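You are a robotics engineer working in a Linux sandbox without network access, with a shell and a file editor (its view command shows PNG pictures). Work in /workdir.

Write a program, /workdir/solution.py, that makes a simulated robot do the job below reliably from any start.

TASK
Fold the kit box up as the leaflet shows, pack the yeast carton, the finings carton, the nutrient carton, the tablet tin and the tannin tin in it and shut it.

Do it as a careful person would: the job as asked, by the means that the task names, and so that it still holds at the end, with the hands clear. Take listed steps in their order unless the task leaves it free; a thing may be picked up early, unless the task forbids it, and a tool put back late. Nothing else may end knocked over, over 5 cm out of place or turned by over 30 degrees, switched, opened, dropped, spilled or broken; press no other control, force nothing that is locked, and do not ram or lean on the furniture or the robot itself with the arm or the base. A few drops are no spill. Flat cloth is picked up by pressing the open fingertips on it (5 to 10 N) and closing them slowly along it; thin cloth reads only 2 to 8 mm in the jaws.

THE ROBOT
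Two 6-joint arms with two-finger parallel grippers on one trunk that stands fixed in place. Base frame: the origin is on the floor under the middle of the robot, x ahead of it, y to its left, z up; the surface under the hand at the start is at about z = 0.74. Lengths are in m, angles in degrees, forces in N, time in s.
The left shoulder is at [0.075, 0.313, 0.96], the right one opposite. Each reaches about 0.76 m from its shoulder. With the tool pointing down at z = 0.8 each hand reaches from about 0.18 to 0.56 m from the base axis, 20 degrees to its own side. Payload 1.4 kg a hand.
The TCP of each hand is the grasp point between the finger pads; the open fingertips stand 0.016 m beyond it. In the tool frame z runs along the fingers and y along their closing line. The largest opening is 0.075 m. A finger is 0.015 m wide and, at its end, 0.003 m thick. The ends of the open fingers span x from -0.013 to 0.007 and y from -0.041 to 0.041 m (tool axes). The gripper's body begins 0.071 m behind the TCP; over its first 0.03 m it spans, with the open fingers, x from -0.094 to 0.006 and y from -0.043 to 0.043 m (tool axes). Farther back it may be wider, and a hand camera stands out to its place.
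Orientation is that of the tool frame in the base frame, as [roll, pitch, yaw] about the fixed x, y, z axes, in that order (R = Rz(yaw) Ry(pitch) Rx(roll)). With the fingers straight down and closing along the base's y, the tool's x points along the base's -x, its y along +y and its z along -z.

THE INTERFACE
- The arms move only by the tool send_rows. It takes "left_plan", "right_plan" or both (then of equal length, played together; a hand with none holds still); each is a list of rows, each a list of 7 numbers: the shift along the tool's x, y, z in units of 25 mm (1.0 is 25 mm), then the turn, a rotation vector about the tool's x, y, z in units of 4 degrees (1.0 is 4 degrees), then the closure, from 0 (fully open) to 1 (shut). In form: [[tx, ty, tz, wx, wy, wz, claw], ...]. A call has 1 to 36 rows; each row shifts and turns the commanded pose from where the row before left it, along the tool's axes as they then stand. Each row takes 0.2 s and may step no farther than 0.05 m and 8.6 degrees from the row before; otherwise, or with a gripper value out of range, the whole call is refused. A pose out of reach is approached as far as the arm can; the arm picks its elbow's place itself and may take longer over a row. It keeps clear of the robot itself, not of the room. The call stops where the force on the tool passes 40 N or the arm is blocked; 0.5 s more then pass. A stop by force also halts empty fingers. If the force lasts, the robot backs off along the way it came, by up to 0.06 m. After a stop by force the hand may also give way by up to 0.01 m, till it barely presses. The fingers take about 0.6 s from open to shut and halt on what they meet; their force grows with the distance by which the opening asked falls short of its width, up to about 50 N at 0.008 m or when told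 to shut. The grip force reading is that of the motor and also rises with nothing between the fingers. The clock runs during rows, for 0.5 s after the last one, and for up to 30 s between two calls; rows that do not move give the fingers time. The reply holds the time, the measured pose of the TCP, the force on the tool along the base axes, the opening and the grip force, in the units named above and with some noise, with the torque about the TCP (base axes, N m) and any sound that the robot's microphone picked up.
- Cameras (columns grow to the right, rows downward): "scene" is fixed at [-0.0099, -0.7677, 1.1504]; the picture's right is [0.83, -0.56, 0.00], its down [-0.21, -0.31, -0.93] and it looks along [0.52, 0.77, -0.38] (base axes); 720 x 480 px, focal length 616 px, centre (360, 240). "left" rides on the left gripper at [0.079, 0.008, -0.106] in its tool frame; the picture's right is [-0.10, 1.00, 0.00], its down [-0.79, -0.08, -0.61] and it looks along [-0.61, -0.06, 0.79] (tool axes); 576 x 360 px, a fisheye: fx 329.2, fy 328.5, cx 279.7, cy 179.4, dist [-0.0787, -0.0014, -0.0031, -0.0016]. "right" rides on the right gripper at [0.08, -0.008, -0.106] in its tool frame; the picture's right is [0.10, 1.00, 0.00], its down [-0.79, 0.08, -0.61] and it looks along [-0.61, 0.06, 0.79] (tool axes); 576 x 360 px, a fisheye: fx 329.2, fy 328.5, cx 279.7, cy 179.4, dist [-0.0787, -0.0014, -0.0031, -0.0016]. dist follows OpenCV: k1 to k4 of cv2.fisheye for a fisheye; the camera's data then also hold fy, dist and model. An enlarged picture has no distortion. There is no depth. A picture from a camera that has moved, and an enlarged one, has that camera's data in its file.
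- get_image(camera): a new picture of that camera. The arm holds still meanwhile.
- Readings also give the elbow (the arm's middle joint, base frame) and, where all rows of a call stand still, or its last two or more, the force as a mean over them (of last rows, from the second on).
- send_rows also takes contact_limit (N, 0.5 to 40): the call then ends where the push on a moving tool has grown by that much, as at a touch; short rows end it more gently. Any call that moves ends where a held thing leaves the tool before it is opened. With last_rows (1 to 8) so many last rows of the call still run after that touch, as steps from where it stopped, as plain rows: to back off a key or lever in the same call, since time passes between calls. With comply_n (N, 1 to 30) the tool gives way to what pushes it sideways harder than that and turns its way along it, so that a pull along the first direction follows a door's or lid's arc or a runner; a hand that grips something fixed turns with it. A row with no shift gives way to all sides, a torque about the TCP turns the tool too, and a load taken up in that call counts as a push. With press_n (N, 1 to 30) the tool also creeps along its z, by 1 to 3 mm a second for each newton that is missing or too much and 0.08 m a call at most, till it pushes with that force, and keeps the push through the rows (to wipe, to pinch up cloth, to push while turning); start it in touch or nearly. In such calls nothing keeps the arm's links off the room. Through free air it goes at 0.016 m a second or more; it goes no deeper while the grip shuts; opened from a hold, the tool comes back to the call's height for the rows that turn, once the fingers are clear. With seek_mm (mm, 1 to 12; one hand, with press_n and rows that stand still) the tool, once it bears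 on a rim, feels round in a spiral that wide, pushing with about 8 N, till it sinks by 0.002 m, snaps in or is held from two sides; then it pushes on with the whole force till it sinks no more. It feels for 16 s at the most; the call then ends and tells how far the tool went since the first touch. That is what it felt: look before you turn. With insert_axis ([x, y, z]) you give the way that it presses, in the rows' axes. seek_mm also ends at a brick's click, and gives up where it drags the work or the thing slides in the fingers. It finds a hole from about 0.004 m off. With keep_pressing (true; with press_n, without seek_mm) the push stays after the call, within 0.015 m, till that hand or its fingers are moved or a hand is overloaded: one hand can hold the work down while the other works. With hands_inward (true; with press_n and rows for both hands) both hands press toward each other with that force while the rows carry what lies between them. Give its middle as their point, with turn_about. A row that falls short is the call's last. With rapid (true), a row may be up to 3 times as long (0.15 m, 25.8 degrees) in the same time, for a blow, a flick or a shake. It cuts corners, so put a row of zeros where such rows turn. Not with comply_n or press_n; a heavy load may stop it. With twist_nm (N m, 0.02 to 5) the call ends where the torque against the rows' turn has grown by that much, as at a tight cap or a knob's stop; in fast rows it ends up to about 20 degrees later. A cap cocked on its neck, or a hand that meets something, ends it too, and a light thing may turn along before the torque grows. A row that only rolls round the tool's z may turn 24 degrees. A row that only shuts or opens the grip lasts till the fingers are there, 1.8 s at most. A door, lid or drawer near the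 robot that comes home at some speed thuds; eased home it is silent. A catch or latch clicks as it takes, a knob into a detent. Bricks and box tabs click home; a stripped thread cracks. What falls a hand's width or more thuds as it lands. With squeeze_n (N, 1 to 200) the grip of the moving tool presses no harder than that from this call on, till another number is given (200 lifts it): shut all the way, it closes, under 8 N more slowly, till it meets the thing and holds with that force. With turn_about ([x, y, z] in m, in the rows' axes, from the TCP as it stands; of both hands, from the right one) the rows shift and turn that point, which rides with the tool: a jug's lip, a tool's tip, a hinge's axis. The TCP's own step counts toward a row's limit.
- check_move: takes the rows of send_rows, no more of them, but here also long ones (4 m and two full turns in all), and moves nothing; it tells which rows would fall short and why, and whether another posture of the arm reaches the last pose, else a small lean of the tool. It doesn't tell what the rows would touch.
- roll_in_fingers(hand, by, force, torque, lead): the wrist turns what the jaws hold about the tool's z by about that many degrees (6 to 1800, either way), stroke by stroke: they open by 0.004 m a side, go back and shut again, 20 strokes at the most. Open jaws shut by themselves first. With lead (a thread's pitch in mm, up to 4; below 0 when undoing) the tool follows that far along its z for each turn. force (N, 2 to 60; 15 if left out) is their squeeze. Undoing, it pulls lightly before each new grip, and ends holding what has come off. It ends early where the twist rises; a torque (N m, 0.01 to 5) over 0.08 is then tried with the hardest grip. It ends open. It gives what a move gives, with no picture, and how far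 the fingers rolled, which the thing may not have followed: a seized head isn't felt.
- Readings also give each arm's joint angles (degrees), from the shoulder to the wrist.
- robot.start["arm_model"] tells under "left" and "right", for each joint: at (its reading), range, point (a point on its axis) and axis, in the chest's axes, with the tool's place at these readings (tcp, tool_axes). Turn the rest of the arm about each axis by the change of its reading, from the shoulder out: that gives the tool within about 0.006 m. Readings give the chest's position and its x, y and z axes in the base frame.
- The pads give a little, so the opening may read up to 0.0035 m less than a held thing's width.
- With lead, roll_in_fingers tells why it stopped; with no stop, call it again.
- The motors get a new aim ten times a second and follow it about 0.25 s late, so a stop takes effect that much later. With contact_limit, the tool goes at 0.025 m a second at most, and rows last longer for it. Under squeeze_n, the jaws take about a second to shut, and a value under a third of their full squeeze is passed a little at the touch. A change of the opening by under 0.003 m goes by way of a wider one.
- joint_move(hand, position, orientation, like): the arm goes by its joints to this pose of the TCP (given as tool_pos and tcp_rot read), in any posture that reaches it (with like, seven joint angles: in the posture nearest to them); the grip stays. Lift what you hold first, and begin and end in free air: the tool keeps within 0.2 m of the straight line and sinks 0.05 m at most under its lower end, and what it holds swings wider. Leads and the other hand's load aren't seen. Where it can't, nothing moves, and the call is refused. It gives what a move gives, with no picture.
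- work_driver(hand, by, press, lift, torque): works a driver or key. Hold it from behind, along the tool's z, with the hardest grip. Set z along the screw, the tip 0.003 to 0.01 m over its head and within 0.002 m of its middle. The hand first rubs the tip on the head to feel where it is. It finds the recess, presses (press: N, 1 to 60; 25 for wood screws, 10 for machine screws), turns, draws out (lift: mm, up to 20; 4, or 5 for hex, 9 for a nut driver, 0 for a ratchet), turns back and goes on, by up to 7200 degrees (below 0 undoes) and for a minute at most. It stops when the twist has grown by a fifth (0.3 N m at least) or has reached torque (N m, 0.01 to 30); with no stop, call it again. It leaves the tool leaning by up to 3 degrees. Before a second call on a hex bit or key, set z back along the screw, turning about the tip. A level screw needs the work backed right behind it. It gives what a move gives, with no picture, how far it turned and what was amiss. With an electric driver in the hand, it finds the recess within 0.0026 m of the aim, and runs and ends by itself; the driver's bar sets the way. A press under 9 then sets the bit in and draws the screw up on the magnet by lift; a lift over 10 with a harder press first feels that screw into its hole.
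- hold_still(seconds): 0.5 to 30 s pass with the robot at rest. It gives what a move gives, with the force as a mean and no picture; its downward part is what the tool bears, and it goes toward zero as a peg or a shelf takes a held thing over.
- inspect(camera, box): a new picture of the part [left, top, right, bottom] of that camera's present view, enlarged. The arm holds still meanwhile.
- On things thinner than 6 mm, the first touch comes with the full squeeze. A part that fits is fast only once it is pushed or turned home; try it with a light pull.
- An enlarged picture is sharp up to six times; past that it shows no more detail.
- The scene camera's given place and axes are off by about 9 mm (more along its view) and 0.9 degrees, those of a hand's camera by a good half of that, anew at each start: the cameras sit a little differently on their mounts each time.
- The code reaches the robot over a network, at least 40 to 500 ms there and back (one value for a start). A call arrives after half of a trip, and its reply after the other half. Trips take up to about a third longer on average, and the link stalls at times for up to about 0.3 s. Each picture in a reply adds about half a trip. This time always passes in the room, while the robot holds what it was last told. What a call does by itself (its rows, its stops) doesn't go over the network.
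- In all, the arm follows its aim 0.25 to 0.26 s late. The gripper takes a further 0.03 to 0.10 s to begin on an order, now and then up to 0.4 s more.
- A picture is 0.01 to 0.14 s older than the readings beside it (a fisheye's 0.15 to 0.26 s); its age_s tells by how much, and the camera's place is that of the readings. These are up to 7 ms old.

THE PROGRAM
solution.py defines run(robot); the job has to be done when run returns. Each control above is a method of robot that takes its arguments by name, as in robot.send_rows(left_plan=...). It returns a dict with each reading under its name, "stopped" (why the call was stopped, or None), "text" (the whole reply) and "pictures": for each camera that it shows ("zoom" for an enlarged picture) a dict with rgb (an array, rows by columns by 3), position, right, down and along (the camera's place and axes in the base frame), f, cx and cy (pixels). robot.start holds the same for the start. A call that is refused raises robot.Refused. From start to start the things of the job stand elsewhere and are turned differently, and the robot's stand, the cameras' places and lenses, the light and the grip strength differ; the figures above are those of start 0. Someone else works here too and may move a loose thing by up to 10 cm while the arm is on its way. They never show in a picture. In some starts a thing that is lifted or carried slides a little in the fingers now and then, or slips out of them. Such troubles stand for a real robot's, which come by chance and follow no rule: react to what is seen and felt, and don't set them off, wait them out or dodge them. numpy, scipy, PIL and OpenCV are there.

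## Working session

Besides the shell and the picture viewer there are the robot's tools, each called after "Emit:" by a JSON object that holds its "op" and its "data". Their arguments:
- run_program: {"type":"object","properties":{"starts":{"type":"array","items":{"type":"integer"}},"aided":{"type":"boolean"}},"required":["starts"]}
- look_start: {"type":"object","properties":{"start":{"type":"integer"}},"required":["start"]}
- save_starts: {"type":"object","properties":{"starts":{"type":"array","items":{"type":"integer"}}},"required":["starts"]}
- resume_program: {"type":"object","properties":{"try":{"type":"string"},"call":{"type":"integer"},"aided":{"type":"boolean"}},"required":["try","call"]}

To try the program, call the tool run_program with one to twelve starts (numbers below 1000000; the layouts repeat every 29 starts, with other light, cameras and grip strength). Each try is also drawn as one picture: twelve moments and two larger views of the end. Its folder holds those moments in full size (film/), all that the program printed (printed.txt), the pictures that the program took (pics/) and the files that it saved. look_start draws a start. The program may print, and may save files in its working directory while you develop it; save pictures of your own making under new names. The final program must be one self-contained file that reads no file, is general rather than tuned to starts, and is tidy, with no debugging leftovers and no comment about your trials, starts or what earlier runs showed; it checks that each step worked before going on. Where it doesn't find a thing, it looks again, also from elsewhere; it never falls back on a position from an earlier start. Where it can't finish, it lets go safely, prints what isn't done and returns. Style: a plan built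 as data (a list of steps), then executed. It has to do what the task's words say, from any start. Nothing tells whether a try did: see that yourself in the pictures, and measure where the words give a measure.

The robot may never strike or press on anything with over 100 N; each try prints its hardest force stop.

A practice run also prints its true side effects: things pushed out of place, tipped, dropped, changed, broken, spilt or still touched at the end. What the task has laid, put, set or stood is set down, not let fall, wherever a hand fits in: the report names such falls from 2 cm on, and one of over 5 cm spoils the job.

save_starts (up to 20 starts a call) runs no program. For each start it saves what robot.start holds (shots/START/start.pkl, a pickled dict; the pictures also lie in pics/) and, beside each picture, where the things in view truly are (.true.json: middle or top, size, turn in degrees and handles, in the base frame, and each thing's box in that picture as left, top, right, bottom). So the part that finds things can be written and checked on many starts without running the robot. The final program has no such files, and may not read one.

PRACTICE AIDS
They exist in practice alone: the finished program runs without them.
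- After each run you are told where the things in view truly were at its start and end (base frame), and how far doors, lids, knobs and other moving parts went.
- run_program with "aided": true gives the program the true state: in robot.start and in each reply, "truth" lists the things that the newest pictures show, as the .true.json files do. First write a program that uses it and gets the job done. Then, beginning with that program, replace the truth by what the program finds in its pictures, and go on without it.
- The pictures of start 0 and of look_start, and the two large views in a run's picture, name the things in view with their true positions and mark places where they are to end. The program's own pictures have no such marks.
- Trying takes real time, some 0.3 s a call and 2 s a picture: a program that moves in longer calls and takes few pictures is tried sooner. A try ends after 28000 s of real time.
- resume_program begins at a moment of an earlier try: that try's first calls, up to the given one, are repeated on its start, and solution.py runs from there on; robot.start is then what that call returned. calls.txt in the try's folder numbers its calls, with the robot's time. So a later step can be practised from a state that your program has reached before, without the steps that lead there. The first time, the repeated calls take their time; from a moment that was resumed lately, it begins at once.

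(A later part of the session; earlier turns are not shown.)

```bash
cd /workdir/dev; cat steps.py
```

```text
# ---------------------------------------------------------------- ways of the hands at the box
def lifted(way, height):
    return Way(pose(position=height * UP) @ way.tool, way.opening)


class Crease:
    """A crease in cross-section: the inner fingertip pins the parent panel, the outer one works the flap.

    pin is that fingertip's distance from the crease, tilt the hand's lean toward the parent.
    """

    def __init__(self, box, name, along, camera_side):
        self.frame, self.pin, self.level = box.frame(), 0.01, 0.0
        self.out = np.array([*PANELS[name][2], 0.0])
        across = np.abs(self.out[[1, 0, 2]])
        self.point = np.array([*PANELS[name][1], 0.0]) * np.abs(self.out) + along * across
        self.camera_side = camera_side * across

    def way(self, tilt, span, press=0.0, share=1.0, lift=0.0, pull=0.0, ask=None):
        """The hand with its jaws span apart; share of the press lies on the inner fingertip."""
        t = np.radians(tilt)
        closing, pointing = np.cos(t) * self.out + np.sin(t) * UP, np.sin(t) * self.out - np.cos(t) * UP
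        tool = hand(self.point - self.pin * self.out + (CARD + self.level + lift) * UP + (span / 2 + 0.003) * closing,
                    pointing, self.camera_side)
        bearing = -np.sign(tool[:3, 1] @ closing) * (span / 2 + 0.002) * (2 * share - 1)
        return Way(self.frame @ tool, span if ask is None else ask,
                   self.frame[:3, :3] @ (-press * UP - pull * self.out), [0, bearing, TIP])

    def sweeping(self, length, fold, lean):
        """Tilt and span at which the outer finger holds a raised flap at this angle."""
        angle = np.radians(fold)
        tilts = np.radians(np.linspace(0, lean, 50))
        t = tilts[(length - 0.012) * np.sin(angle - tilts) >= self.pin * np.sin(tilts)][-1]
        radius = self.pin * np.sin(t) / np.sin(angle - t) if angle - t > np.pi / 2 else length
        return np.degrees(t), self.pin * np.cos(t) + radius * np.cos(angle - t) - 0.0015

    def measure(self, arm):
        """Pin, height and tilt that the hand has now."""
        tool = inv(self.frame) @ arm.tool()
        closing = tool[:3, 1] * np.sign(tool[:3, 1] @ self.out)
        corner = apply(tool, [0, 0, TIP]) - (arm.opening / 2 + 0.003) * closing
        return (self.point - corner) @ self.out, corner[2] - CARD, np.degrees(np.arcsin(closing[2]))


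def hold_ways(box, point, away, lean, camera_side):
    """Shut fingertips on a point of the flat card, the hand leaning the way given (box frame)."""
    pointing = -np.sin(np.radians(lean)) * away - np.cos(np.radians(lean)) * UP
    way = Way(box.frame() @ hand([*point, CARD + 0.002], pointing, camera_side * np.cross(away, UP)), 0.0)
    return [lifted(way, 0.05), way]


def ear_ways(box, name, flat, camera_side, turns, lean, brief=False):
    """An open hand comes down over a standing ear and its outer finger sweeps the ear in; with flat, shut fingers press it on to its wall.

    The hand turns with the ear between the two angles in turns, and leans along the box's y by lean.
    """
    side, opening = PANELS[name][0], 0.0 if flat else 0.034
    outward, onward = np.array([*PANELS[side][2], 0.0]), np.array([*PANELS[name][2], 0.0])
    wall = about(*crease(side), min(box.angles[side] + 2, 88))
    slant = turn([-1, 0, 0], lean) @ turn(np.cross(UP, outward), 3)

    def way(fold, off=0.0, push=0.0, lift=0.0):
        yaw = slant @ turn(np.cross(outward, onward), np.clip(fold, *turns))
        tool = hand(np.zeros(3), yaw @ -UP, camera_side * yaw @ onward)
        finger = hand_points(tool, opening)
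        radius = 0.037 if flat else np.interp(fold, [0, 50, 125], [0.043, 0.038, 0.05])
        height = np.interp(fold, [0, 50, 125], [0.016, 0.021, 0.015])
        finger = finger[(finger @ yaw @ UP < 0.033) & (flat | (finger @ yaw @ outward > 0))]
        frame = wall @ about(*crease(name), fold)
        normal, radial = frame[:3, 2], frame[:3, :3] @ onward
        ahead = finger @ normal
        weight = np.exp((ahead - ahead.max()) / 0.004)
        aim = apply(frame, outward * 0.126 + onward * (EAR_Y + radius))
        tip = np.linalg.solve([normal, radial, UP], [aim @ normal - ahead.max() - off,
                                                     (aim - weight @ finger / weight.sum()) @ radial, height + lift])
        return Way(box.frame() @ pose(position=tip) @ tool, opening, box.frame()[:3, :3] @ normal * push)
    start, (end, rest) = box.angles[name], (177, 72) if flat else (127, 54)
    if brief:
        return [way(start, 0.015, lift=0.05), way(start, 0.015), way(45 + start / 2), way(90), way(end), way(rest, lift=0.05)]
    return ([way(start, 0.015, lift=0.05), way(start, 0.015), way(start, 0.005)]
            + [way(fold, 0.0, np.interp(fold, [start, start + 50, 130, 170], [0.5, 1.5, 1.5, 6])) for fold in np.linspace(start + 3, end, 16)]
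            + [way(end, 0.0, 7 if flat else 1.5)] * 2
            + [way(fold) for fold in np.linspace(end, rest + 4, 5)[1:]] + [way(rest, lift=0.025), way(rest, lift=0.055)])


def wall_grip(box, name, along, camera_side, lean):
    """The way to hold a standing side wall from above."""
    outward = np.array([*PANELS[name][2], 0.0])
    tool = hand(outward * 0.124 + [0, along, CARD / 2], turn(UP, lean) @ -outward, [0, camera_side, 0])
    return Way(box.panel(name) @ tool, 0.03)


class Front:
    """The front wall in cross-section: u runs outward from its crease, z up from it.

    The outer fingertip bears on the wall at radius; push is a learnt outward force on top of the expected one.
    """
    LEAN, STEEP, OPEN, STRADDLE = 45, 58, 0.066, 0.038

    def __init__(self, box, along, camera_side):
        self.frame, self.along, self.camera_side = box.frame(), along, camera_side
        self.radius, self.push = 0.037, 0.0

    def way(self, tip, lean, opening, force=(0, 0), ask=None):
        """The hand, leaning outward, with the end of its outer finger's pad at tip (u, z)."""
        t = np.radians(lean)
        u, z = np.array(tip) - opening / 2 * np.array([np.cos(t), -np.sin(t)])
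        tool = hand([self.along, -END_Y - u, z + CARD / 2], [0, np.sin(t), -np.cos(t)], [self.camera_side, 0, 0])
        return Way(self.frame @ tool, opening if ask is None else ask, self.frame[:3, :3] @ [0, -force[0], force[1]])

    def pad(self, arm):
        """Points (u, z) along the outer finger's pad, from its end."""
        tool = inv(self.frame) @ arm.tool()
        pad = apply(tool, [[0, -np.sign(tool[1, 1]) * arm.opening / 2, TIP - s] for s in np.arange(0, 0.04, 0.001)])
        return -END_Y - pad[:, 1], pad[:, 2] - CARD / 2

    def height(self, arm):
        return self.pad(arm)[1][0]

    def measure(self, arm):
        """The angle at which the outer finger holds the wall, and its tip's radius."""
        u, z = self.pad(arm)
        radius = np.hypot(u, z)
        return np.degrees(np.arctan2(z, u) + CARD / 2 / radius)[radius < max(0.056, radius[0] + 1e-6)].max(), radius[0]

    def raising(self, angle, rest, lean=LEAN):
        """The outer finger, under the wall's far edge, holds it at this angle."""
        tip = self.radius * heading(angle) if angle + lean > 90 else 0.056 * heading(angle) - (0.056 - self.radius) * heading(90 - lean)
        tip -= CARD / 2 * heading(angle + 90)
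        force = 0.19 * np.clip((angle - rest) / 30, 0, 1) / np.interp(angle, [42, 50], [0.056, self.radius])
        force = (force - self.push) * heading(angle + 90)
        return self.way((tip.real, max(tip.imag, 0.0065)), lean, self.OPEN, (force.real, force.imag))

    def nearing(self, rest):
        way = self.raising(rest, rest)
        return [Way(pose(position=self.frame[:3, :3] @ [0, -back, rise]) @ way.tool, way.opening)
                for back, rise in ((0.04, 0.075), (0.028, 0.02), (0.014, 0.0))]

    def rolling(self, lean, depth=0.0, press=0.0):
        """The hand straightens about its outer fingertip, so that the inner one rolls the inner wall in."""
        height = self.radius - depth
        force = np.interp(lean, [6, 20, 45], [0, -1, -4]) + self.push, np.interp(lean, [6, 20, 50], [-10, -7, 0]) - press
        return self.way((CARD / 2 + height * np.sin(np.radians(90 - UPRIGHT)), height), lean,
                        np.interp(lean, [12, 30, self.STEEP], [self.STRADDLE, 0.037, 0.043]), force)


class Lid:
    """The lid, pushed from behind by the shut fingers.

    camera is the hand's turn about its fingers, swing its turn about the vertical.
    """
    FOOT, FAR, NEAR = 0.166, 0.125, 0.05      # where the fingertips bear, along the card from the lid's crease

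    def __init__(self, box, camera, swing):
        self.box, self.camera, self.swing = box, camera, swing

    def way(self, back, lid, radius, push=0.0, against=0.0, off=0.0):
        """against is the other hand's push on the flap, which this one takes up."""
        name, end = ('flap', FLAP_END) if LID_Y + radius > FLAP_Y else ('lid', FLAP_Y)
        panel = panel_frames({**self.box.angles, 'back': back, 'lid': lid})[name]
        slant = turn(UP, self.swing) @ turn([-1, 0, 0], np.interp(back + lid, [60, 150], [55, 35]))
        tool = hand(np.zeros(3), slant @ -UP, slant @ turn(UP, self.camera) @ [0, -1, 0])
        edges = np.vstack([finger_edges(tool, 0.0), hand_points(tool, 0.0)]) @ panel[:3, :3]
        facing = (edges[:, 1] < end - LID_Y - radius) & (np.abs(edges[:, 0]) < WING_X)
        tip = apply(panel, [0, LID_Y + radius, -edges[facing, 2].max() - off])
        force = panel[:3, :3] @ [0, 0.65 * against - 0.18 * push * (name == 'lid'), push + 0.5 * against]
        return Way(self.box.frame() @ pose(position=tip) @ tool, 0.0, self.box.frame()[:3, :3] @ force)

    def path(self, *marks):
        """Ways through marks (back, lid, radius, push), the first left out."""
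        ways = []
        for a, b in zip(np.array(marks), np.array(marks[1:])):
            count = int(max(abs(b[:2].sum() - a[:2].sum()) / 3, abs(b[2] - a[2]) / 0.012)) + 2
            ways += [self.way(*mark) for mark in np.linspace(a, b, count + 1)[1:]]
        return ways

    def nearing(self, back, lid, radius):
        way = self.way(back, lid, radius, off=0.008)
        behind = Way(pose(position=self.box.frame()[:3, 1] * 0.045 + 0.005 * UP) @ way.tool, way.opening)
        return [lifted(behind, 0.05), behind, way]

    def prising(self):
        """The flat lid is lifted by a push at its flap's foot, far enough to leave a gap under it."""
        back, lid = self.box.angles['back'], self.box.angles['lid']
        return [(back, lid, self.FOOT, 0), (back, lid, self.FOOT, 3.5), (17, 13, self.FOOT, 3.5), (40, 16, self.FOOT, 2.5)]

    def raising(self):
        back, lid = self.box.angles['back'], self.box.angles['lid']
        first = (back, lid, np.interp(back + lid, [8, 25], [0.139, self.FAR]), 0)
        return [first, (max(back + 8, 58), max(lid, 10), self.FAR, 1.5), (92, max(lid + 5, 16), self.NEAR, 4)]

    def shutting(self):
        return self.raising() + [(92, 38, self.NEAR, 6.5), (92, 58, self.NEAR, 6.5)]

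    def measure(self, arm):
        """The angle at which the fingertips hold the lid on the upright back wall."""
        _, y, z = apply(inv(self.box.frame()) @ arm.tool(), [0, 0, TIP]) - [0, END_Y, WALL + CARD / 2]
        return np.degrees(np.arctan2(-y, z) + 0.0045 / np.hypot(y, z))


class Tuck:
    """An open hand at the lid's front edge: the upper fingertip holds the lid down, the lower one pushes the flap in."""
    OPEN, SLANT, EDGE = 0.05, 57, 0.141

    def __init__(self, box, along, camera_side):
        self.box, self.along, self.camera_side = box, along, camera_side

    def radius(self, flap):
        """The upper fingertip's distance from the lid's crease when the lower one holds the flap at this angle."""
        across = self.OPEN * heading(self.SLANT)
        return FLAP_Y - LID_Y + CARD / 2 + (across.real - CARD / 2) / np.tan(np.radians(flap)) - across.imag

    def way(self, lid, radius, push=0.0, press=0.0, slant=SLANT, opening=OPEN):
        panel, t = self.box.panel('lid', back=90, lid=lid), np.radians(slant)
        across = np.array([0, np.sin(t), np.cos(t)])
        tool = hand([self.along, LID_Y + radius, 0] + opening / 2 * across, [0, -np.cos(t), np.sin(t)], [self.camera_side, 0, 0])
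        bearing = np.sign(tool[:3, 1] @ across) * opening / 2 * np.interp(push, [0, 3], [-1, 1])
        return Way(panel @ tool, opening, panel[:3, :3] @ [0, -push, press - 0.39 * push], [0, bearing, TIP])

    def landing(self, lid):
        """The upright hand on its way down to the lid's edge."""
        return lid, self.EDGE, 0.0, np.interp(lid, [50, 60], [0, 1.5]), min(lid - 4, self.SLANT), np.interp(lid, [48, 65], [0.068, self.OPEN])

    def measure(self, arm):
        """The lid's angle and the radius that the upper fingertip has."""
        tool = inv(self.box.frame()) @ arm.tool()
        _, y, z = apply(tool, [0, np.sign(tool[1, 1]) * arm.opening / 2, TIP]) - [0, END_Y, WALL + CARD / 2]
        return np.degrees(np.arctan2(-y, z) + CARD / 2 / np.hypot(y, z)), np.hypot(y, z)


def heading(degrees):
    return np.exp(1j * np.radians(degrees))


UPRIGHT = 85     # the front wall is kept short of upright, or it would wedge the ears and the side walls
# name: its width, the places along its crease to work at, the farthest that it is bent
FLAPS = {'side+': (0.0485, (0.0, -0.025, 0.025), 140), 'side-': (0.0485, (0.0, -0.025, 0.025), 140),
         'wing+': (0.04, (0.222, 0.205), 140), 'wing-': (0.04, (0.222, 0.205), 140),
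         'flap': (0.04, (0.0, -0.03, 0.03), 108), 'top': (0.0543, (0.018, -0.018), 140), 'front': (0.0525, (0.018, -0.018), 60)}


# ---------------------------------------------------------------- the work
GOOD = 0.15      # ease beyond this is of no use


class Option:
    """One way for an arm to do a piece of work, as a few of its poses."""

    def __init__(self, arm, ways, box, touch=(), cost=0.0, **how):
        self.arm, self.ways, self.cost, self.how = arm, ways, cost, how
        self.cap = GOOD
        self.keep_off(panel_slabs(box, touch))

    def keep_off(self, slabs):
        points = Room.postures(self.arm, self.ways)[1]
        self.cap = min([self.cap] + [10 * (slab.distance(points) - GIRTH).min() + 0.02 for slab in slabs])

    def rate(self, room, motions=np.eye(4)[None]):
        return np.minimum(room.ease(self.arm, self.ways, motions), self.cap) - self.cost


class Job:
    def __init__(self, robot, mover, box):
        self.robot, self.mover, self.box, self.room = robot, mover, box, Room()
        self.left, self.right = mover.arms['left'], mover.arms['right']
        self.arms = (self.right, self.left)

    # ---- getting about
    def other(self, arm):
        return self.right if arm is self.left else self.left

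    def cloud(self, arm):
        return self.room.postures(arm, [Way(arm.tool(), arm.opening)])[1]

    def travel(self, arm, way):
        """Up, over and down to a way in free air, by the lowest route that is clear."""
< truncated lines 279-580 >
        for arm, side, (rank, turns), lean in itertools.product(self.arms, (1, -1), enumerate(spans), (0, 20)):
            how = (flat, side, turns, lean * self.own_side(arm))
            options.append(Option(arm, ear_ways(self.box, name, *how, True), self.box, (name, PANELS[name][0]),
                                  rank / 80 + lean / 1500, how=how))
        return options

    def turn_ear(self, name, least=62):
        """One hand holds the floor down, the other sweeps the ear in."""
        points, flat = [(0, y) for y in (-0.055, -0.025, 0.0, 0.025, 0.055)], least > 70
        if not flat:
            points += [(0, y) for y in (-0.165, -0.11, 0.11, 0.17)]
        for _ in range(3):
            if self.box.angles[name] > least:
                return True
            self.arrange([self.ear_options(name, flat)])
            score, hold, work = self.best_pair(self.hold_options(points), self.ear_options(name, flat))
            arm = work.arm
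            self.robot.say(name, arm.side, score, work.how['how'], apply(inv(self.box.frame()) @ hold.ways[-1].tool, [0, 0, TIP]) * 1000)
            self.hold_down(hold, 18)
            self.travel(arm, work.ways[0])
            self.locate(arm)
            ways = ear_ways(self.box, name, *work.how['how'])
            self.mover.line(arm, ways[1], 0.012, free=True)
            self.mover.follow(arm, ways[2:8])
            self.mover.follow(arm, ways[8:-6])
            self.mover.follow(arm, ways[-6:])
            self.let_up(hold.arm)
            self.locate(arm)
        return self.box.angles[name] > least - 4

    def front_holds(self):
        return [hold for hold in self.hold_options([(0, y) for y in (-0.015, 0.005, 0.025)])
                if self.own_side(hold.arm) > 0]

    def roll_options(self):
        options, rest = [], self.box.angles['front']
        for arm, side, along in itertools.product(self.arms, (1, -1), (0.0, -0.025, 0.025)):
            if self.own_side(arm) < 0:
                front = Front(self.box, along, side)
                ways = front.nearing(rest)[::2] + [front.rolling(front.STEEP), front.rolling(30), front.rolling(2, 0.015)]
                options.append(Option(arm, ways, self.box, ('inner', 'top', 'front', 'front ear+', 'front ear-'), abs(along), front=front))
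        return options

    def roll_front(self):
        mover = self.mover
        self.arrange([self.front_holds(), self.roll_options()])
        score, hold, work = self.best_pair(self.front_holds(), self.roll_options())
        worker, front = work.arm, work.how['front']
        self.robot.say('front', score, front.along, front.camera_side)
        self.hold_down(hold, 20)
        self.travel(worker, work.ways[0])
        self.locate(worker)
        front.frame, rest = self.box.frame(), self.box.angles['front']

        def steer(goal):
            angle, radius = front.measure(worker)
            front.push = np.clip(front.push + (angle - goal) * 0.1, -5, 5)
            self.robot.say('   goal', goal, 'est', angle, 'r', radius * 1000, 'push', front.push)
            return angle, radius

        def move(way):
            steps = between(mover.here(worker), way, 0.005, 4)
            mover.follow(worker, [Way(step.tool, opening, way.force) for step, opening in
                                  zip(steps + steps[-1:], [worker.asked] + [step.opening for step in steps])], squeeze_n=45)
        for way in front.nearing(rest)[1:]:
            mover.line(worker, way, 0.01, free=True)
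        angle = rest
        for goal in [a for a in (48, 62, 74, UPRIGHT) if a > rest + 5]:
            mover.follow(worker, [front.raising(a, rest, np.interp(a, [50, 80], [front.LEAN, front.STEEP]))
                                  for a in np.linspace(angle, goal, int((goal - angle) / 4) + 2)[1:]])
            angle = goal
            steer(goal)
        for lean in (front.STEEP, 48, 38, 28, 17, 6):
            for _ in range(2):
                move(front.rolling(lean))
                if steer(UPRIGHT)[0] < UPRIGHT + 4:
                    break
        for press in (0, 3, 6):
            move(front.rolling(5, front.radius - 0.02, press))
            steer(UPRIGHT)
            if front.height(worker) < 0.026:
                break
        for opening in (0.03, 0.026, 0.022, 0.018, 0.014):
            if front.height(worker) > 0.026:
                self.squeeze(worker, front.way((0.002, front.height(worker)), 2, opening, (front.push / 3, -10)), 45)
        return self.lock_front(worker, front)

    def lock_front(self, arm, front):
        """One hand, astride the rolled wall, squeezes it till its tabs stand over the slots; the other presses them home."""
        mover, other = self.mover, self.other(arm)

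        def astride(opening, ask, height=None, press=0.0, lean=0.0):
            return front.way((opening / 2 - 0.003, height or front.height(arm)), lean, opening, (0, -press), ask=ask)
        mover.follow(arm, [astride(0.02, arm.asked)], rest=2)
        for lean in (0, 4, -4):
            mover.line(arm, astride(0.018, 0.026, 0.008), 0.005, rest=2)
            self.squeeze(arm, astride(0.01, 0.0, press=-3, lean=lean), 200)
            if arm.opening < 0.0098:
                break
        shut, slack = arm.opening, 0.0002
        for reach in (0.0, 0.006, -0.005):
            for _ in range(3):
                mover.follow(arm, [astride(0.01, shut + slack)], rest=5)
                if arm.opening < shut + 0.001 and arm.grip < 18:
                    break
                slack += 0.0004 if arm.grip >= 18 else -0.0004
                self.squeeze(arm, astride(0.01, 0.0), 200)
            self.let_up(other)
            self.press_ridge(other, front, reach)
            if mover.clicks >= 2:
                break
            self.squeeze(arm, astride(0.01, 0.0), 200)
        mover.follow(arm, [astride(0.01, 0.0125)] * 3 + [astride(0.012, 0.03)], rest=2)
        self.let_up(other)
        mover.line(arm, astride(0.012, 0.03, 0.08), free=True)
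        self.locate(arm)
        return mover.clicks >= 2

    def ridge_options(self, arm, alongs, behind, reach=0.0):
        """Ways to lay a finger across the rolled wall's top, from behind it (1) or from before it (-1)."""
        options = []
        for along, swing, (lean, camera) in itertools.product(alongs, (0, 20, -20), ((55, 90), (55, -90), (46, 90), (46, -90), (36, 0))):
            slant = turn(UP, swing + 90 - 90 * behind) @ turn([-1, 0, 0], lean)
            tool = hand(np.zeros(3), slant @ -UP, slant @ turn(UP, camera) @ [0, -1, 0])
            edges = finger_edges(tool, 0.0)
            onward = behind * edges[:, 1]
            lowest = edges[np.argmax(onward - 2 * edges[:, 2] - (onward > onward[edges[:, 2].argmin()] + 0.013 + reach))]
            way = Way(self.box.frame() @ pose(position=[along, 0.005 - END_Y + 0.001 * behind, 0.0545] - lowest) @ tool, 0.0)
            options.append(Option(arm, [lifted(way, 0.015), way], self.box, ('front', 'top', 'inner', 'front ear+', 'front ear-'),
                                  abs(swing) / 1000 + (lean == 46) * 0.03))
        return options

    def press_ridge(self, arm, front, reach):
        """Press the rolled wall's top down till both tabs have clicked."""
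        mover, beside = self.mover, self.cloud(self.other(arm))
        ridge = max(self.ridge_options(arm, front.camera_side * np.array([0.06, 0.074]), 1, reach),
                    key=lambda o: min(o.rate(self.room)[0], self.room.apart(self.room.postures(arm, o.ways)[1], beside) + 0.1 - o.cost))
        above, way = ridge.ways
        self.robot.say('ridge', ridge.rate(self.room), self.room.apart(self.room.postures(arm, ridge.ways)[1], beside), ridge.cost)
        onward = self.box.frame()[:3, :3] @ [0, -1, 0]
        behind = Way(pose(position=-0.04 * onward + 0.01 * UP) @ above.tool, 0.0)
        mover.line(arm, lifted(behind, 0.015), free=True)
        mover.line(arm, above, 0.012, free=True)
        mover.trim(arm, 0.002)
        mover.follow(arm, [lifted(way, 0.009), lifted(way, 0.004)] + [Way(way.tool, 0.0, [0, 0, -3])] * 2)
        for press in (9, 15, 22):
            if mover.clicks < 2 and arm.tool()[2, 3] > way.tool[2, 3] - 0.012:
                mover.follow(arm, [Way(way.tool, 0.0, (press - less) * (0.25 * onward - UP)) for less in (3, 0)], rest=3)
        mover.follow(arm, [Way(way.tool, 0.0, -5 * UP), way, above])

    # ---- the lid
    def floor_holds(self):
        return [hold for hold in self.hold_options([(0, y) for y in (0.0, 0.02, 0.035)]) if self.own_side(hold.arm) < 0]

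    def pushing_options(self, marks):
        options = []
        for arm, camera, swing in itertools.product(self.arms, (60, -60, 90, -90, 120, -120), (0, -20, 20, -40, 40)):
            if self.own_side(arm) > 0:
                lid = Lid(self.box, camera, swing)
                ways = lid.nearing(*marks(lid)[0][:3]) + [lid.way(*mark) for mark in marks(lid)]
                option = Option(arm, ways, self.box, ('back', 'lid', 'flap', 'wing+', 'wing-', 'back ear+', 'back ear-', 'side+', 'side-'),
                                abs(swing) / 1000 + abs(abs(camera) - 90) / 1000, lid=lid, marks=marks)
                option.keep_off([Slab(self.box.frame(), [-1, -1, -1], [1, 1, 0])])
                options.append(option)
        return options

    def push_lid(self, option):
        arm, lid = option.arm, option.how['lid']
        self.robot.say('push', option.rate(self.room), option.cost, lid.camera, lid.swing)
        self.travel(arm, option.ways[0])
        self.locate(arm)
        marks = option.how['marks'](lid)
        for way in lid.nearing(*marks[0][:3])[1:]:
            self.mover.line(arm, way, 0.012, free=True)
        for pair in zip(marks, marks[1:]):
            self.mover.follow(arm, lid.path(*pair))
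        return marks[-1]

    def raise_back(self):
        """One hand holds the floor down, the other gets under the lid and pushes the back wall upright."""
        angles, hold = self.box.angles, None
        for _ in range(5):
            if angles['back'] > 32:
                break
            flat = angles['back'] + angles['lid'] < 8
            marks = Lid.prising if flat else Lid.raising
            if hold is None:
                self.arrange([self.floor_holds(), self.pushing_options(marks)])
                hold = self.best(self.floor_holds())
                self.hold_down(hold, 20)
            work = self.best(self.pushing_options(marks))
            arm, lid = work.arm, work.how['lid']
            back = [(18, 12, lid.FOOT, 0)] if flat else [(65, 10, 0.09, 0), (46, 3, lid.FAR, 0)]
            self.mover.follow(arm, lid.path(self.push_lid(work), *back))
            for way in lid.nearing(*back[-1][:3])[::-1]:
                self.mover.line(arm, way, free=True)
            self.locate(arm)
        if hold:
            self.let_up(hold.arm)
        return angles['back'] > 32

    def ridge_holds(self):
        arm = self.left if self.own_side(self.left) < 0 else self.right
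        holds = self.ridge_options(arm, (0.0, -0.03, 0.03), -1)
        for hold in holds:
            hold.keep_off([Slab(self.box.panel('flap', back=90, lid=55), [-WING_X, FLAP_Y, 0], [WING_X, FLAP_END, CARD])])
        return holds

    def tuck_options(self):
        options = []
        for arm, along, side in itertools.product(self.arms, (0.0, -0.025, 0.025), (1, -1)):
            if self.own_side(arm) < 0:
                tuck = Tuck(self.box, along, side)
                options.append(Option(arm, [tuck.way(*tuck.landing(40)), tuck.way(65, 0.1), tuck.way(79, 0.1), tuck.way(90, 0.112, slant=84)], self.box,
                                      HINGES, abs(along), tuck=tuck))
        return options

    def lower_lid(self):
        self.arrange([self.ridge_holds(), self.pushing_options(Lid.shutting), self.tuck_options()])
        hold, work = self.best(self.ridge_holds()), self.best(self.pushing_options(Lid.shutting))
        self.robot.say('shut', hold.rate(self.room), work.rate(self.room))
        self.hold_down(hold, 16)
        arm, lid = work.arm, work.how['lid']
        back, angle, radius, push = self.push_lid(work)
        for _ in range(4):
            short = angle - lid.measure(arm)
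            self.robot.say('  short', short, push)
            if short < 3:
                break
            push += min(0.2 * short, 2.5)
            self.mover.follow(arm, [lid.way(back, angle, radius, push)], rest=2)
        self.mover.follow(arm, [lid.way(90, angle, radius, 5.5)], rest=2)
        self.robot.checkpoint('lowered0')
        self.let_up(hold.arm)
        self.box.angles.update(back=90, lid=55)
        self.robot.extra['lid'] = lid.camera, lid.swing

    def shut_lid(self):
        mover, work = self.mover, self.best(self.tuck_options())
        arm, tuck, other, lid = work.arm, work.how['tuck'], self.other(work.arm), Lid(self.box, *self.robot.extra['lid'])
        self.robot.say('tuck', work.rate(self.room), tuck.along, tuck.camera_side)
        self.travel(arm, work.ways[0])
        self.locate(arm)
        more = 0.0

        def both(stages, rest=1):
            """Each stage: the lid's angle, then the rest of what Tuck.way takes."""
            ways = {arm: [tuck.way(*stage) for stage in stages],
                    other: [lid.way(90, max(58, stage[0] - 2), lid.NEAR, 5.5, stage[2]) for stage in stages]}
            mover.send({hand: hand.aims(rows + rows[-1:] * rest) for hand, rows in ways.items()})

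        def pushing(angle, flap):
            return angle, tuck.radius(flap), np.interp(flap, [self.box.angles['flap'], 110], [0, 10.5 + more])
        mover.follow(arm, [tuck.way(*tuck.landing(angle)) for angle in np.linspace(42, 53, 5)])
        both([tuck.landing(angle) for angle in np.linspace(55, 65, 5)])
        both([pushing(65, flap) for flap in np.linspace(50, 80, 5)])
        both([pushing(65, flap) for flap in np.linspace(86, 110, 5)])
        for _ in range(3):
            short = tuck.measure(arm)[1] - tuck.radius(110)
            self.robot.say('  short', short * 1000, tuck.measure(arm)[0])
            if abs(short) < 0.0025:
                break
            more += np.clip(300 * short, -3, 3)
            both([pushing(65, 110)], 2)
        self.robot.checkpoint('pushed')
        both([pushing(angle, 110) for angle in np.linspace(67, 73, 4)])
        both([pushing(angle, 110) for angle in np.linspace(75, 79, 3)], 2)
        both([(79, tuck.radius(100), 5, 3, 60), (79, tuck.radius(92), 0, 4, 66)], 2)
        both([(80, tuck.radius(92), 0, 4, slant, opening) for slant, opening in ((72, 0.05), (78, 0.06), (84, 0.072))])
        both([(angle, tuck.radius(92), 0, press, 84, 0.072) for angle, press in ((83, 6), (86, 8), (89, 10), (90, 12))], 3)
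        self.let_up(other)
        mover.follow(arm, [tuck.way(90, tuck.radius(92), 0, 4, 84, 0.072)])
        self.let_up(arm)
        self.robot.hold_still(seconds=20)
        self.locate(arm)
        self.robot.zoom(self.box.frame()[:3, 3] + 0.03 * UP, 0.11)
```

```bash
cd /workdir/dev; sed -n 276,584p steps.py
```

```text
    def travel(self, arm, way):
        """Up, over and down to a way in free air, by the lowest route that is clear."""
        mover, here, other = self.mover, self.mover.here(arm), self.cloud(self.other(arm))
        slabs, routes = panel_slabs(self.box), []
        for clear in (0.05, 0.085, 0.12, 0.16, 0.2, 0.24):
            ends = [lifted(w, max(0.0, self.box.table + clear - hand_points(w.tool, w.opening)[:, 2].min())) for w in (here, way)]
            first, last = (arm.solve(w.tool, seed_for(arm, w.tool))[0] for w in ends)
            route = [Way(arm.chain.forward(first + (last - first) * s), way.opening) for s in np.linspace(0.04, 0.96, 16)]
            points = self.room.postures(arm, route)[1]
            ease = min([0.1, self.room.ease(arm, route)[0] + 0.03, self.room.apart(points, other),
                        10 * (points[..., 2].min() - self.box.table - 0.02)]
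                       + [10 * (slab.distance(points) - GIRTH).min() - 0.08 for slab in slabs])
            routes.append((ease - 0.3 * clear, first, last))
            if ease > 0.06:
                break
        _, first, last = max(routes, key=lambda route: route[0])
        if gap(here.tool, arm.chain.forward(first))[0] > 0.003:
            mover.line(arm, Way(arm.chain.forward(first), here.opening), free=True)
        mover.swing(arm, last, way.opening)
        if gap(way.tool, arm.chain.forward(last))[0] > 0.002:
            mover.line(arm, way, 0.012, free=True)

    def park(self, arm):
        """Draw the arm up and aside."""
        way = Way(hand([0.29, 0.5 if arm is self.left else -0.52, self.box.table + 0.18], -UP, [-1, 0, 0]), arm.asked)
        if gap(way.tool, arm.tool())[0] > 0.03:
            self.travel(arm, way)

    def make_way(self, option):
        """Park the other arm if it is in this option's way."""
        other = self.other(option.arm)
        if self.room.apart(self.room.postures(option.arm, option.ways)[1], self.cloud(other)) < 0.7:
            self.park(other)

    def best(self, options):
        return max(options, key=lambda option: option.rate(self.room)[0])

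    def best_pair(self, holds, works):
        """The hold and the work, for one arm each, that go best together."""
        rates = {option: option.rate(self.room)[0] for option in holds + works}
        clouds = {option: self.room.postures(option.arm, option.ways[-1:] if option in holds else option.ways)[1] for option in rates}
        best = (-np.inf, None, None)
        for hold, work in sorted(((h, w) for h in holds for w in works if h.arm is not w.arm), key=lambda p: -min(rates[p[0]], rates[p[1]])):
            least, both = min(rates[hold], rates[work]), 0.05 * (rates[hold] + rates[work])
            if least + both > best[0]:
                score = min(least, self.room.apart(clouds[hold], clouds[work]) - hold.cost - work.cost) + both
                best = max(best, (score, hold, work), key=lambda pair: pair[0])
        return best

    # ---- moving the box to where the arms work well
    def motions(self):
        """Shifts and turns of the box that keep it on the free table, and what each costs."""
        centre, points = self.box.frame()[:3, 3], footprint(self.box)
        steps = np.array(list(itertools.product(np.arange(-0.14, 0.15, 0.02), np.arange(-0.12, 0.25, 0.03), range(-40, 41, 10))))
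        turns = Rotation.from_euler('z', steps[:, 2:], degrees=True).as_matrix()
        motions = np.tile(np.eye(4), (len(steps), 1, 1))
        motions[:, :3, :3], motions[:, :3, 3] = turns, centre + steps * [1, 1, 0] - turns @ centre
        moved = points @ turns.transpose(0, 2, 1) + motions[:, None, :3, 3]
        now, end = self.room.margin(points).min(), self.room.margin(moved).min(1)
        fits = (end >= min(now, 0.015)) & (self.room.margin((moved + points) / 2).min(1) >= min(now, 0.01) - 0.005)
        length = np.linalg.norm(steps * [1, 1, 0.002], axis=1)
        cost = np.where(length > 1e-6, 0.03 + 0.2 * length, 0.0) + 2 * np.maximum(0, 0.035 - end)
        return motions[fits], cost[fits]

    def arrange(self, *choices):
        """Slide the box to where one of the choices goes best; each is a list of needs, each need a list of options."""
        def rate(motions):
            return np.max([np.min([np.max([option.rate(self.room, motions) for option in need], 0) for need in needs], 0)
                           for needs in choices], 0)
        grips = [Option(arm, [lifted(way, 0.04), way], self.box, (name,), abs(lean) / 1000)
                 for name in ('side+', 'side-') if self.box.angles[name] > 50 for arm in self.arms
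                 for way, lean in [(wall_grip(self.box, name, 0.0, side, lean), lean) for side in (1, -1) for lean in (0, -30, 30)]]
        if not grips or rate(np.eye(4)[None])[0] > 0.09 and self.room.margin(footprint(self.box)).min() > 0.015:
            return False
        motions, cost = self.motions()
        grips = [grip for grip in grips if grip.rate(self.room)[0] > -0.05]
        if not grips:
            return False
        holds = np.array([np.minimum(grip.rate(self.room, motions), grip.rate(self.room)) for grip in grips])
        chosen = np.argmax(np.minimum(rate(motions), holds.max(0) + 0.12) - cost)
        self.robot.say('arrange', rate(np.eye(4)[None]), rate(motions[[chosen]]), (apply(motions[chosen], self.box.frame()[:3, 3]) - self.box.frame()[:3, 3]) * 1000, np.degrees(rotvec(motions[chosen][:3, :3])[2]))
        if np.allclose(motions[chosen], np.eye(4)):
            return False
        self.slide(grips[np.argmax(holds[:, chosen])], motions[chosen])
        return True

    def take_wall(self, grip):
        arm, (above, way) = grip.arm, grip.ways[:2]
        self.travel(arm, above)
        self.mover.line(arm, way, 0.012, free=True)
        self.mover.trim(arm, 0.002)
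        self.squeeze(arm, Way(way.tool, 0.0), 20)

    def leave_wall(self, arm, way):
        self.mover.follow(arm, [way], rest=4)
        self.mover.line(arm, Way(way.tool @ pose(position=(0, 0, -0.05)), way.opening), free=True)

    def slide(self, grip, motion):
        arm, mover, way = grip.arm, self.mover, grip.ways[1]
        self.make_way(Option(arm, [way, Way(motion @ way.tool, 0.03)], self.box))
        self.take_wall(grip)
        start, end = Way(lifted(way, 0.003).tool, 0.0), Way(motion @ lifted(way, 0.003).tool, 0.0)
        mover.follow(arm, [start] + between(start, end, 0.01, 3), rest=2)
        mover.trim(arm, 0.003, 1)
        self.leave_wall(arm, Way(motion @ way.tool, 0.03))
        self.box.set_frame(motion @ self.box.frame())
        self.locate(arm)

    # ---- folding a flap with one hand
    def flap_options(self, name):
        options = []
        for arm, along, side, lean in itertools.product(self.arms, FLAPS[name][1], (1, -1), (49, 42, 35)):
            if name in ('top', 'front') and along * side < 0:
                continue
            c = Crease(self.box, name, along, side)
            ways = [c.way(0, 0.06, lift=0.045), c.way(-6, 0.06), c.way(lean + 2, 0.045), c.way(lean, 0.003)]
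            if name == 'front':
                c.pin = -0.002
                ways = [c.way(0, FULL_OPENING, lift=0.06), c.way(-6, 0.06), c.way(lean + 2, 0.053)]
            elif self.folded(name) > 66 and name != 'top':
                c.pin, lean = 0.045, min(lean, 42)
                ways[2:] = [c.way(lean - 4, 0.05), c.way(lean - 4, 0.02)]
            touch = (name, 'top', 'inner', 'front ear+', 'front ear-') if name in ('top', 'front') else (name,)
            options.append(Option(arm, ways, self.box, touch, (49 - lean) / 140 + (abs(along - np.mean(FLAPS[name][1]))) / 3, crease=c, lean=lean))
        return options

    def squeeze(self, arm, way, force):
        self.mover.follow(arm, [way], rest=6, squeeze_n=force)

    def stroke(self, arm, name, crease, lean, attempt):
        """Grip a flap between its edge and its crease, and lean the hand toward the parent panel."""
        mover, length, rest = self.mover, FLAPS[name][0], self.folded(name)
        flat, reach = rest < 20, length * np.cos(np.radians(rest))
        crease.frame, crease.level, crease.pin = self.box.frame(), 0.0, 0.009
        wide = reach + crease.pin + 0.008 + min(rest, 30) / 10000
        if name == 'front':
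            crease.pin, wide = -0.002, FULL_OPENING
            mover.line(arm, crease.way(-2.8, wide, lift=0.03), free=True)
            crease.pin, wide = 0.008, 0.07
        mover.line(arm, crease.way(-2.8, wide, lift=0.007), 0.006, free=True)
        mover.trim(arm)
        mover.follow(arm, [crease.way(-2.8, wide, lift=0.003), crease.way(-2.8, wide, lift=0.001)]
                     + [crease.way(-2.8, wide, force, 0.4) for force in (3, 3, 6, 12)])
        press, share = (21, 0.45) if flat else (14, 0.7)
        crease.pin, crease.level, tilt = crease.measure(arm)
        arm.rebase(crease.way(tilt, wide))
        mover.follow(arm, [crease.way(tilt, wide, press, share)])
        press -= np.clip(arm.force[2] - press - 1, 0, 6)
        crease.pin, ask = 0.003, reach - (0.005 if name == 'top' and flat else 0.007 if rest < 25 else 0.01)
        self.squeeze(arm, crease.way(tilt, reach - 0.002, press, share, pull=2 * flat, ask=ask), 20)
        while flat and arm.opening > reach + 0.001 and share > 0.2:
            share -= 0.16
            mover.follow(arm, [crease.way(tilt, reach - 0.002, press, share, ask=ask)], rest=3)
        leaned = 0
        if name == 'top' and rest > 27:
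            leaned, ask = self.close_on(arm, name, crease, 0, 0, ask)
        crease.pin, span = crease.measure(arm)[0], arm.opening
        if not flat or span > reach - 0.0055:
            leaned = min(lean, FLAPS[name][2] - np.degrees(np.arccos(min(1, span / length))))
            mover.follow(arm, [crease.way(tilt, span, press, 0.8, pull=2 * flat, ask=ask)]
                         + [crease.way(tilt + t, span, press - t * (press - 10) / 50, 1, pull=2 * flat, ask=ask)
                            for t in np.linspace(2, leaned + 3, 10)])
        if name not in ('top', 'front') and rest > 16:
            leaned, ask = self.close_on(arm, name, crease, leaned, lean, ask)
        shut = arm.opening < 0.006
        crease.pin, span = crease.measure(arm)[0], arm.opening
        back = -6 if shut else max(0.0, leaned - 22 - rest / 3)
        mover.follow(arm, [crease.way(t, span, 6, ask=ask) for t in np.linspace(leaned, back, 7)])
        crease.pin, wide = crease.measure(arm)[0], span + 0.024
        crease.pin += 0.008
        mover.follow(arm, [crease.way(back, span + (wide - span) * s, lift=lift, ask=min(wide, FULL_OPENING))
                           for s, lift in ((0.4, 0.002), (1, 0.006), (1, 0.012))]
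                     + [crease.way(back * (1 - s), wide, lift=0.012 + 0.036 * s, ask=min(wide, FULL_OPENING)) for s in (0.25, 0.5, 0.75, 1)])

    def close_on(self, arm, name, crease, leaned, lean, ask):
        """Close the jaws step by step, so that the outer one sweeps the flap up; returns the hand's lean and the opening asked."""
        length, _, farthest = FLAPS[name]
        crease.pin = crease.measure(arm)[0]
        while arm.opening > 0.005:
            span, held, ask = arm.opening, ask, max(0.0, min(ask - 0.004, arm.opening - 0.012))
            crease.pin += 0.001
            tilts = np.linspace(leaned, min(lean, farthest - np.degrees(np.arccos(ask / length))), 4)[1:]
            if tilts[-1] < leaned:
                self.mover.follow(arm, [crease.way(t, span, 9, ask=held) for t in tilts])
            leaned = tilts[-1]
            self.squeeze(arm, crease.way(leaned + 1, max(0.003, ask + 0.003), 9, ask=ask), 30)
            if arm.opening > span - 0.004:
                break
        return leaned, ask

    def overfold(self, arm, name, crease, lean):
        """Pin the parent panel well inside the crease and close the jaws, so that the flap goes far past upright."""
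        mover, length, rest = self.mover, FLAPS[name][0], self.folded(name)
        crease.frame, crease.level, crease.pin = self.box.frame(), 0.0, 0.047 if 'wing' in name else 0.04
        tilt = crease.sweeping(length, rest, lean)[0] - 6
        crease.pin = min(crease.pin, (0.072 - length * np.cos(np.radians(rest - tilt))) / np.cos(np.radians(tilt)))
        mover.line(arm, crease.way(0, FULL_OPENING, lift=0.06), free=True)
        mover.follow(arm, [crease.way(tilt * s, FULL_OPENING, lift=0.006 + 0.054 * (1 - s)) for s in np.linspace(0.15, 1, 7)], free=True)
        mover.follow(arm, [crease.way(tilt, FULL_OPENING, lift=0.002)] + [crease.way(tilt, FULL_OPENING, force) for force in (3, 8, 14)])
        crease.pin = crease.measure(arm)[0]

        def holding(fold):
            return crease.way(*crease.sweeping(length, fold, lean), np.interp(fold, [110, 150], [14, 22]), np.interp(fold, [120, 165], [1, 0.4]))
        mover.follow(arm, [holding(fold) for fold in np.linspace(rest + 5, 122, 5)], squeeze_n=25)
        for fold in (145, 160, 170) if 'wing' in name else (145,):
            self.squeeze(arm, holding(fold), 25)
        crease.pin = crease.measure(arm)[0]
        mover.follow(arm, [crease.way(t, min(span, FULL_OPENING), 5) for t, span in
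                           [crease.sweeping(length, fold, lean) for fold in (135, 115, 95)] + [(22, FULL_OPENING), (15, FULL_OPENING)]]
                     + [crease.way(15 * (1 - s), FULL_OPENING, lift=0.06 * s) for s in (0.1, 0.25, 0.5, 0.75, 1)])

    def folded(self, name):
        return self.box.angles[name] + (self.box.angles['inner'] if name == 'top' else 0)

    def fold_flap(self, name, least=78):
        crease = None
        for attempt in range(30):
            if self.folded(name) > least:
                return True
            if self.arrange([self.flap_options(name)]) or crease is None or attempt % 3 == 0:
                option = self.best(self.flap_options(name))
                arm, crease = option.arm, option.how['crease']
                self.robot.say(name, arm.side, option.how['lean'], option.rate(self.room), crease.point * 1000, crease.camera_side)
                self.make_way(option)
                self.travel(arm, option.ways[0])
                self.locate(arm)
            if self.folded(name) > 66 and name != 'top':
                self.overfold(arm, name, crease, option.how['lean'])
                least -= 2
            else:
                self.stroke(arm, name, crease, option.how['lean'], attempt)
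            self.locate(arm)
        return False

    # ---- work for two hands
    def own_side(self, arm):
        """The way along the box's y toward this arm's side."""
        return (1 if arm is self.left else -1) * np.sign(np.cos(self.box.place[2]))

    def hold_options(self, points, leans=(30, 45)):
        options = []
        for arm, point, lean, swing, side in itertools.product(self.arms, points, leans, (0, 35, -20), (1, -1)):
            away = turn(UP, swing if arm is self.left else -swing) @ [0, self.own_side(arm), 0]
            cost = lean / 5000 + 0.15 * (abs(point[1]) > END_Y)
            options.append(Option(arm, hold_ways(self.box, point, away, lean, side), self.box, cost=cost))
        return options

    def hold_down(self, hold, force, above=0.012):
        """Press the shut fingertips on the flat card."""
        def at(lift, press=0.0):
            return Way(lifted(hold.ways[-1], lift).tool, 0.0, [0, 0, -press])
        arm = hold.arm
        self.make_way(hold)
        self.travel(arm, at(above))
        self.mover.follow(arm, [at(lift) for lift in np.arange(above - 0.006, 0.004, -0.006)] + [at(0.002), at(0, 3), at(0, 3), at(0, force / 2), at(0, force)], rest=2)
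        if abs(arm.force[2] - force) > 3:
            self.mover.follow(arm, [at(0, 2 * force - arm.force[2])], rest=2)

    def let_up(self, arm):
        here = arm.tool()
        away = unit(UP - here[:3, 2])
        self.mover.follow(arm, [Way(pose(position=away * lift) @ here, arm.asked) for lift in (0.004, 0.012, 0.03, 0.05, 0.07)])

    def tipping_options(self, name):
        """Hold a flat side wall down, and lift the blank by the other one."""
        near = 'side+' if name == 'side-' else 'side-'
        point, axis = crease(name)
        motions = [self.box.frame() @ about(point, axis, -angle) @ inv(self.box.frame()) for angle in (0, 22, 43)]
        tipped = [Slab(motions[-1] @ slab.frame, slab.low, slab.high) for slab in panel_slabs(self.box, (name,), low=True)
                  if abs(slab.low[0] + slab.high[0]) < 0.1 or slab.low[0] * point[0] < 0]
        holds = self.hold_options([(point[0] * 1.33, y) for y in (0, -0.03, 0.03)], (5, 25, 40))
        for hold in holds:
            hold.keep_off(tipped)
        lifts = []
        for arm, along, side, lean in itertools.product(self.arms, (0, -0.035, 0.035), (1, -1), (0, -30, 30)):
            way = wall_grip(self.box, near, along, side, lean)
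            lifts.append(Option(arm, [lifted(way, 0.04)] + [Way(motion @ way.tool, 0.03) for motion in motions], self.box,
                                (near,), abs(lean) / 1000, motion=lambda angle: self.box.frame() @ about(point, axis, -angle) @ inv(self.box.frame())))
        return holds, lifts

    def tip_blank(self, name):
        mover = self.mover
        for _ in range(3):
            if self.box.angles[name] > 8:
                return True
            self.arrange(*[[[o for o in part if o.arm is owner] for part, owner in zip(self.tipping_options(name), pair)]
                           for pair in (self.arms, self.arms[::-1])])
            score, hold, lift = self.best_pair(*self.tipping_options(name))
            arm, way = lift.arm, lift.ways[1]
            self.robot.say('tip', arm.side, score, hold.rate(self.room), lift.rate(self.room))
            self.hold_down(hold, 18)
            self.take_wall(lift)
            ways = [Way(lift.how['motion'](angle) @ way.tool, 0.0) for angle in np.linspace(0, 45, 16)]
            mover.follow(arm, ways[1:], rest=2)
            mover.follow(arm, ways[:6:-1])
            self.let_up(hold.arm)
            mover.follow(arm, ways[6::-1], rest=2)
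            self.leave_wall(arm, way)
            self.locate(arm)
        return False

    def ear_options(self, name, flat):
        options = []
        spans = ((90, 150), (90, 90), (150, 150), (45, 45)) if flat else ((0, 90), (25, 90), (0, 55), (25, 55))
        for arm, side, (rank, turns), lean in itertools.product(self.arms, (1, -1), enumerate(spans), (0, 20)):
            how = (flat, side, turns, lean * self.own_side(arm))
            options.append(Option(arm, ear_ways(self.box, name, *how, True), self.box, (name, PANELS[name][0]),
                                  rank / 80 + lean / 1500, how=how))
```

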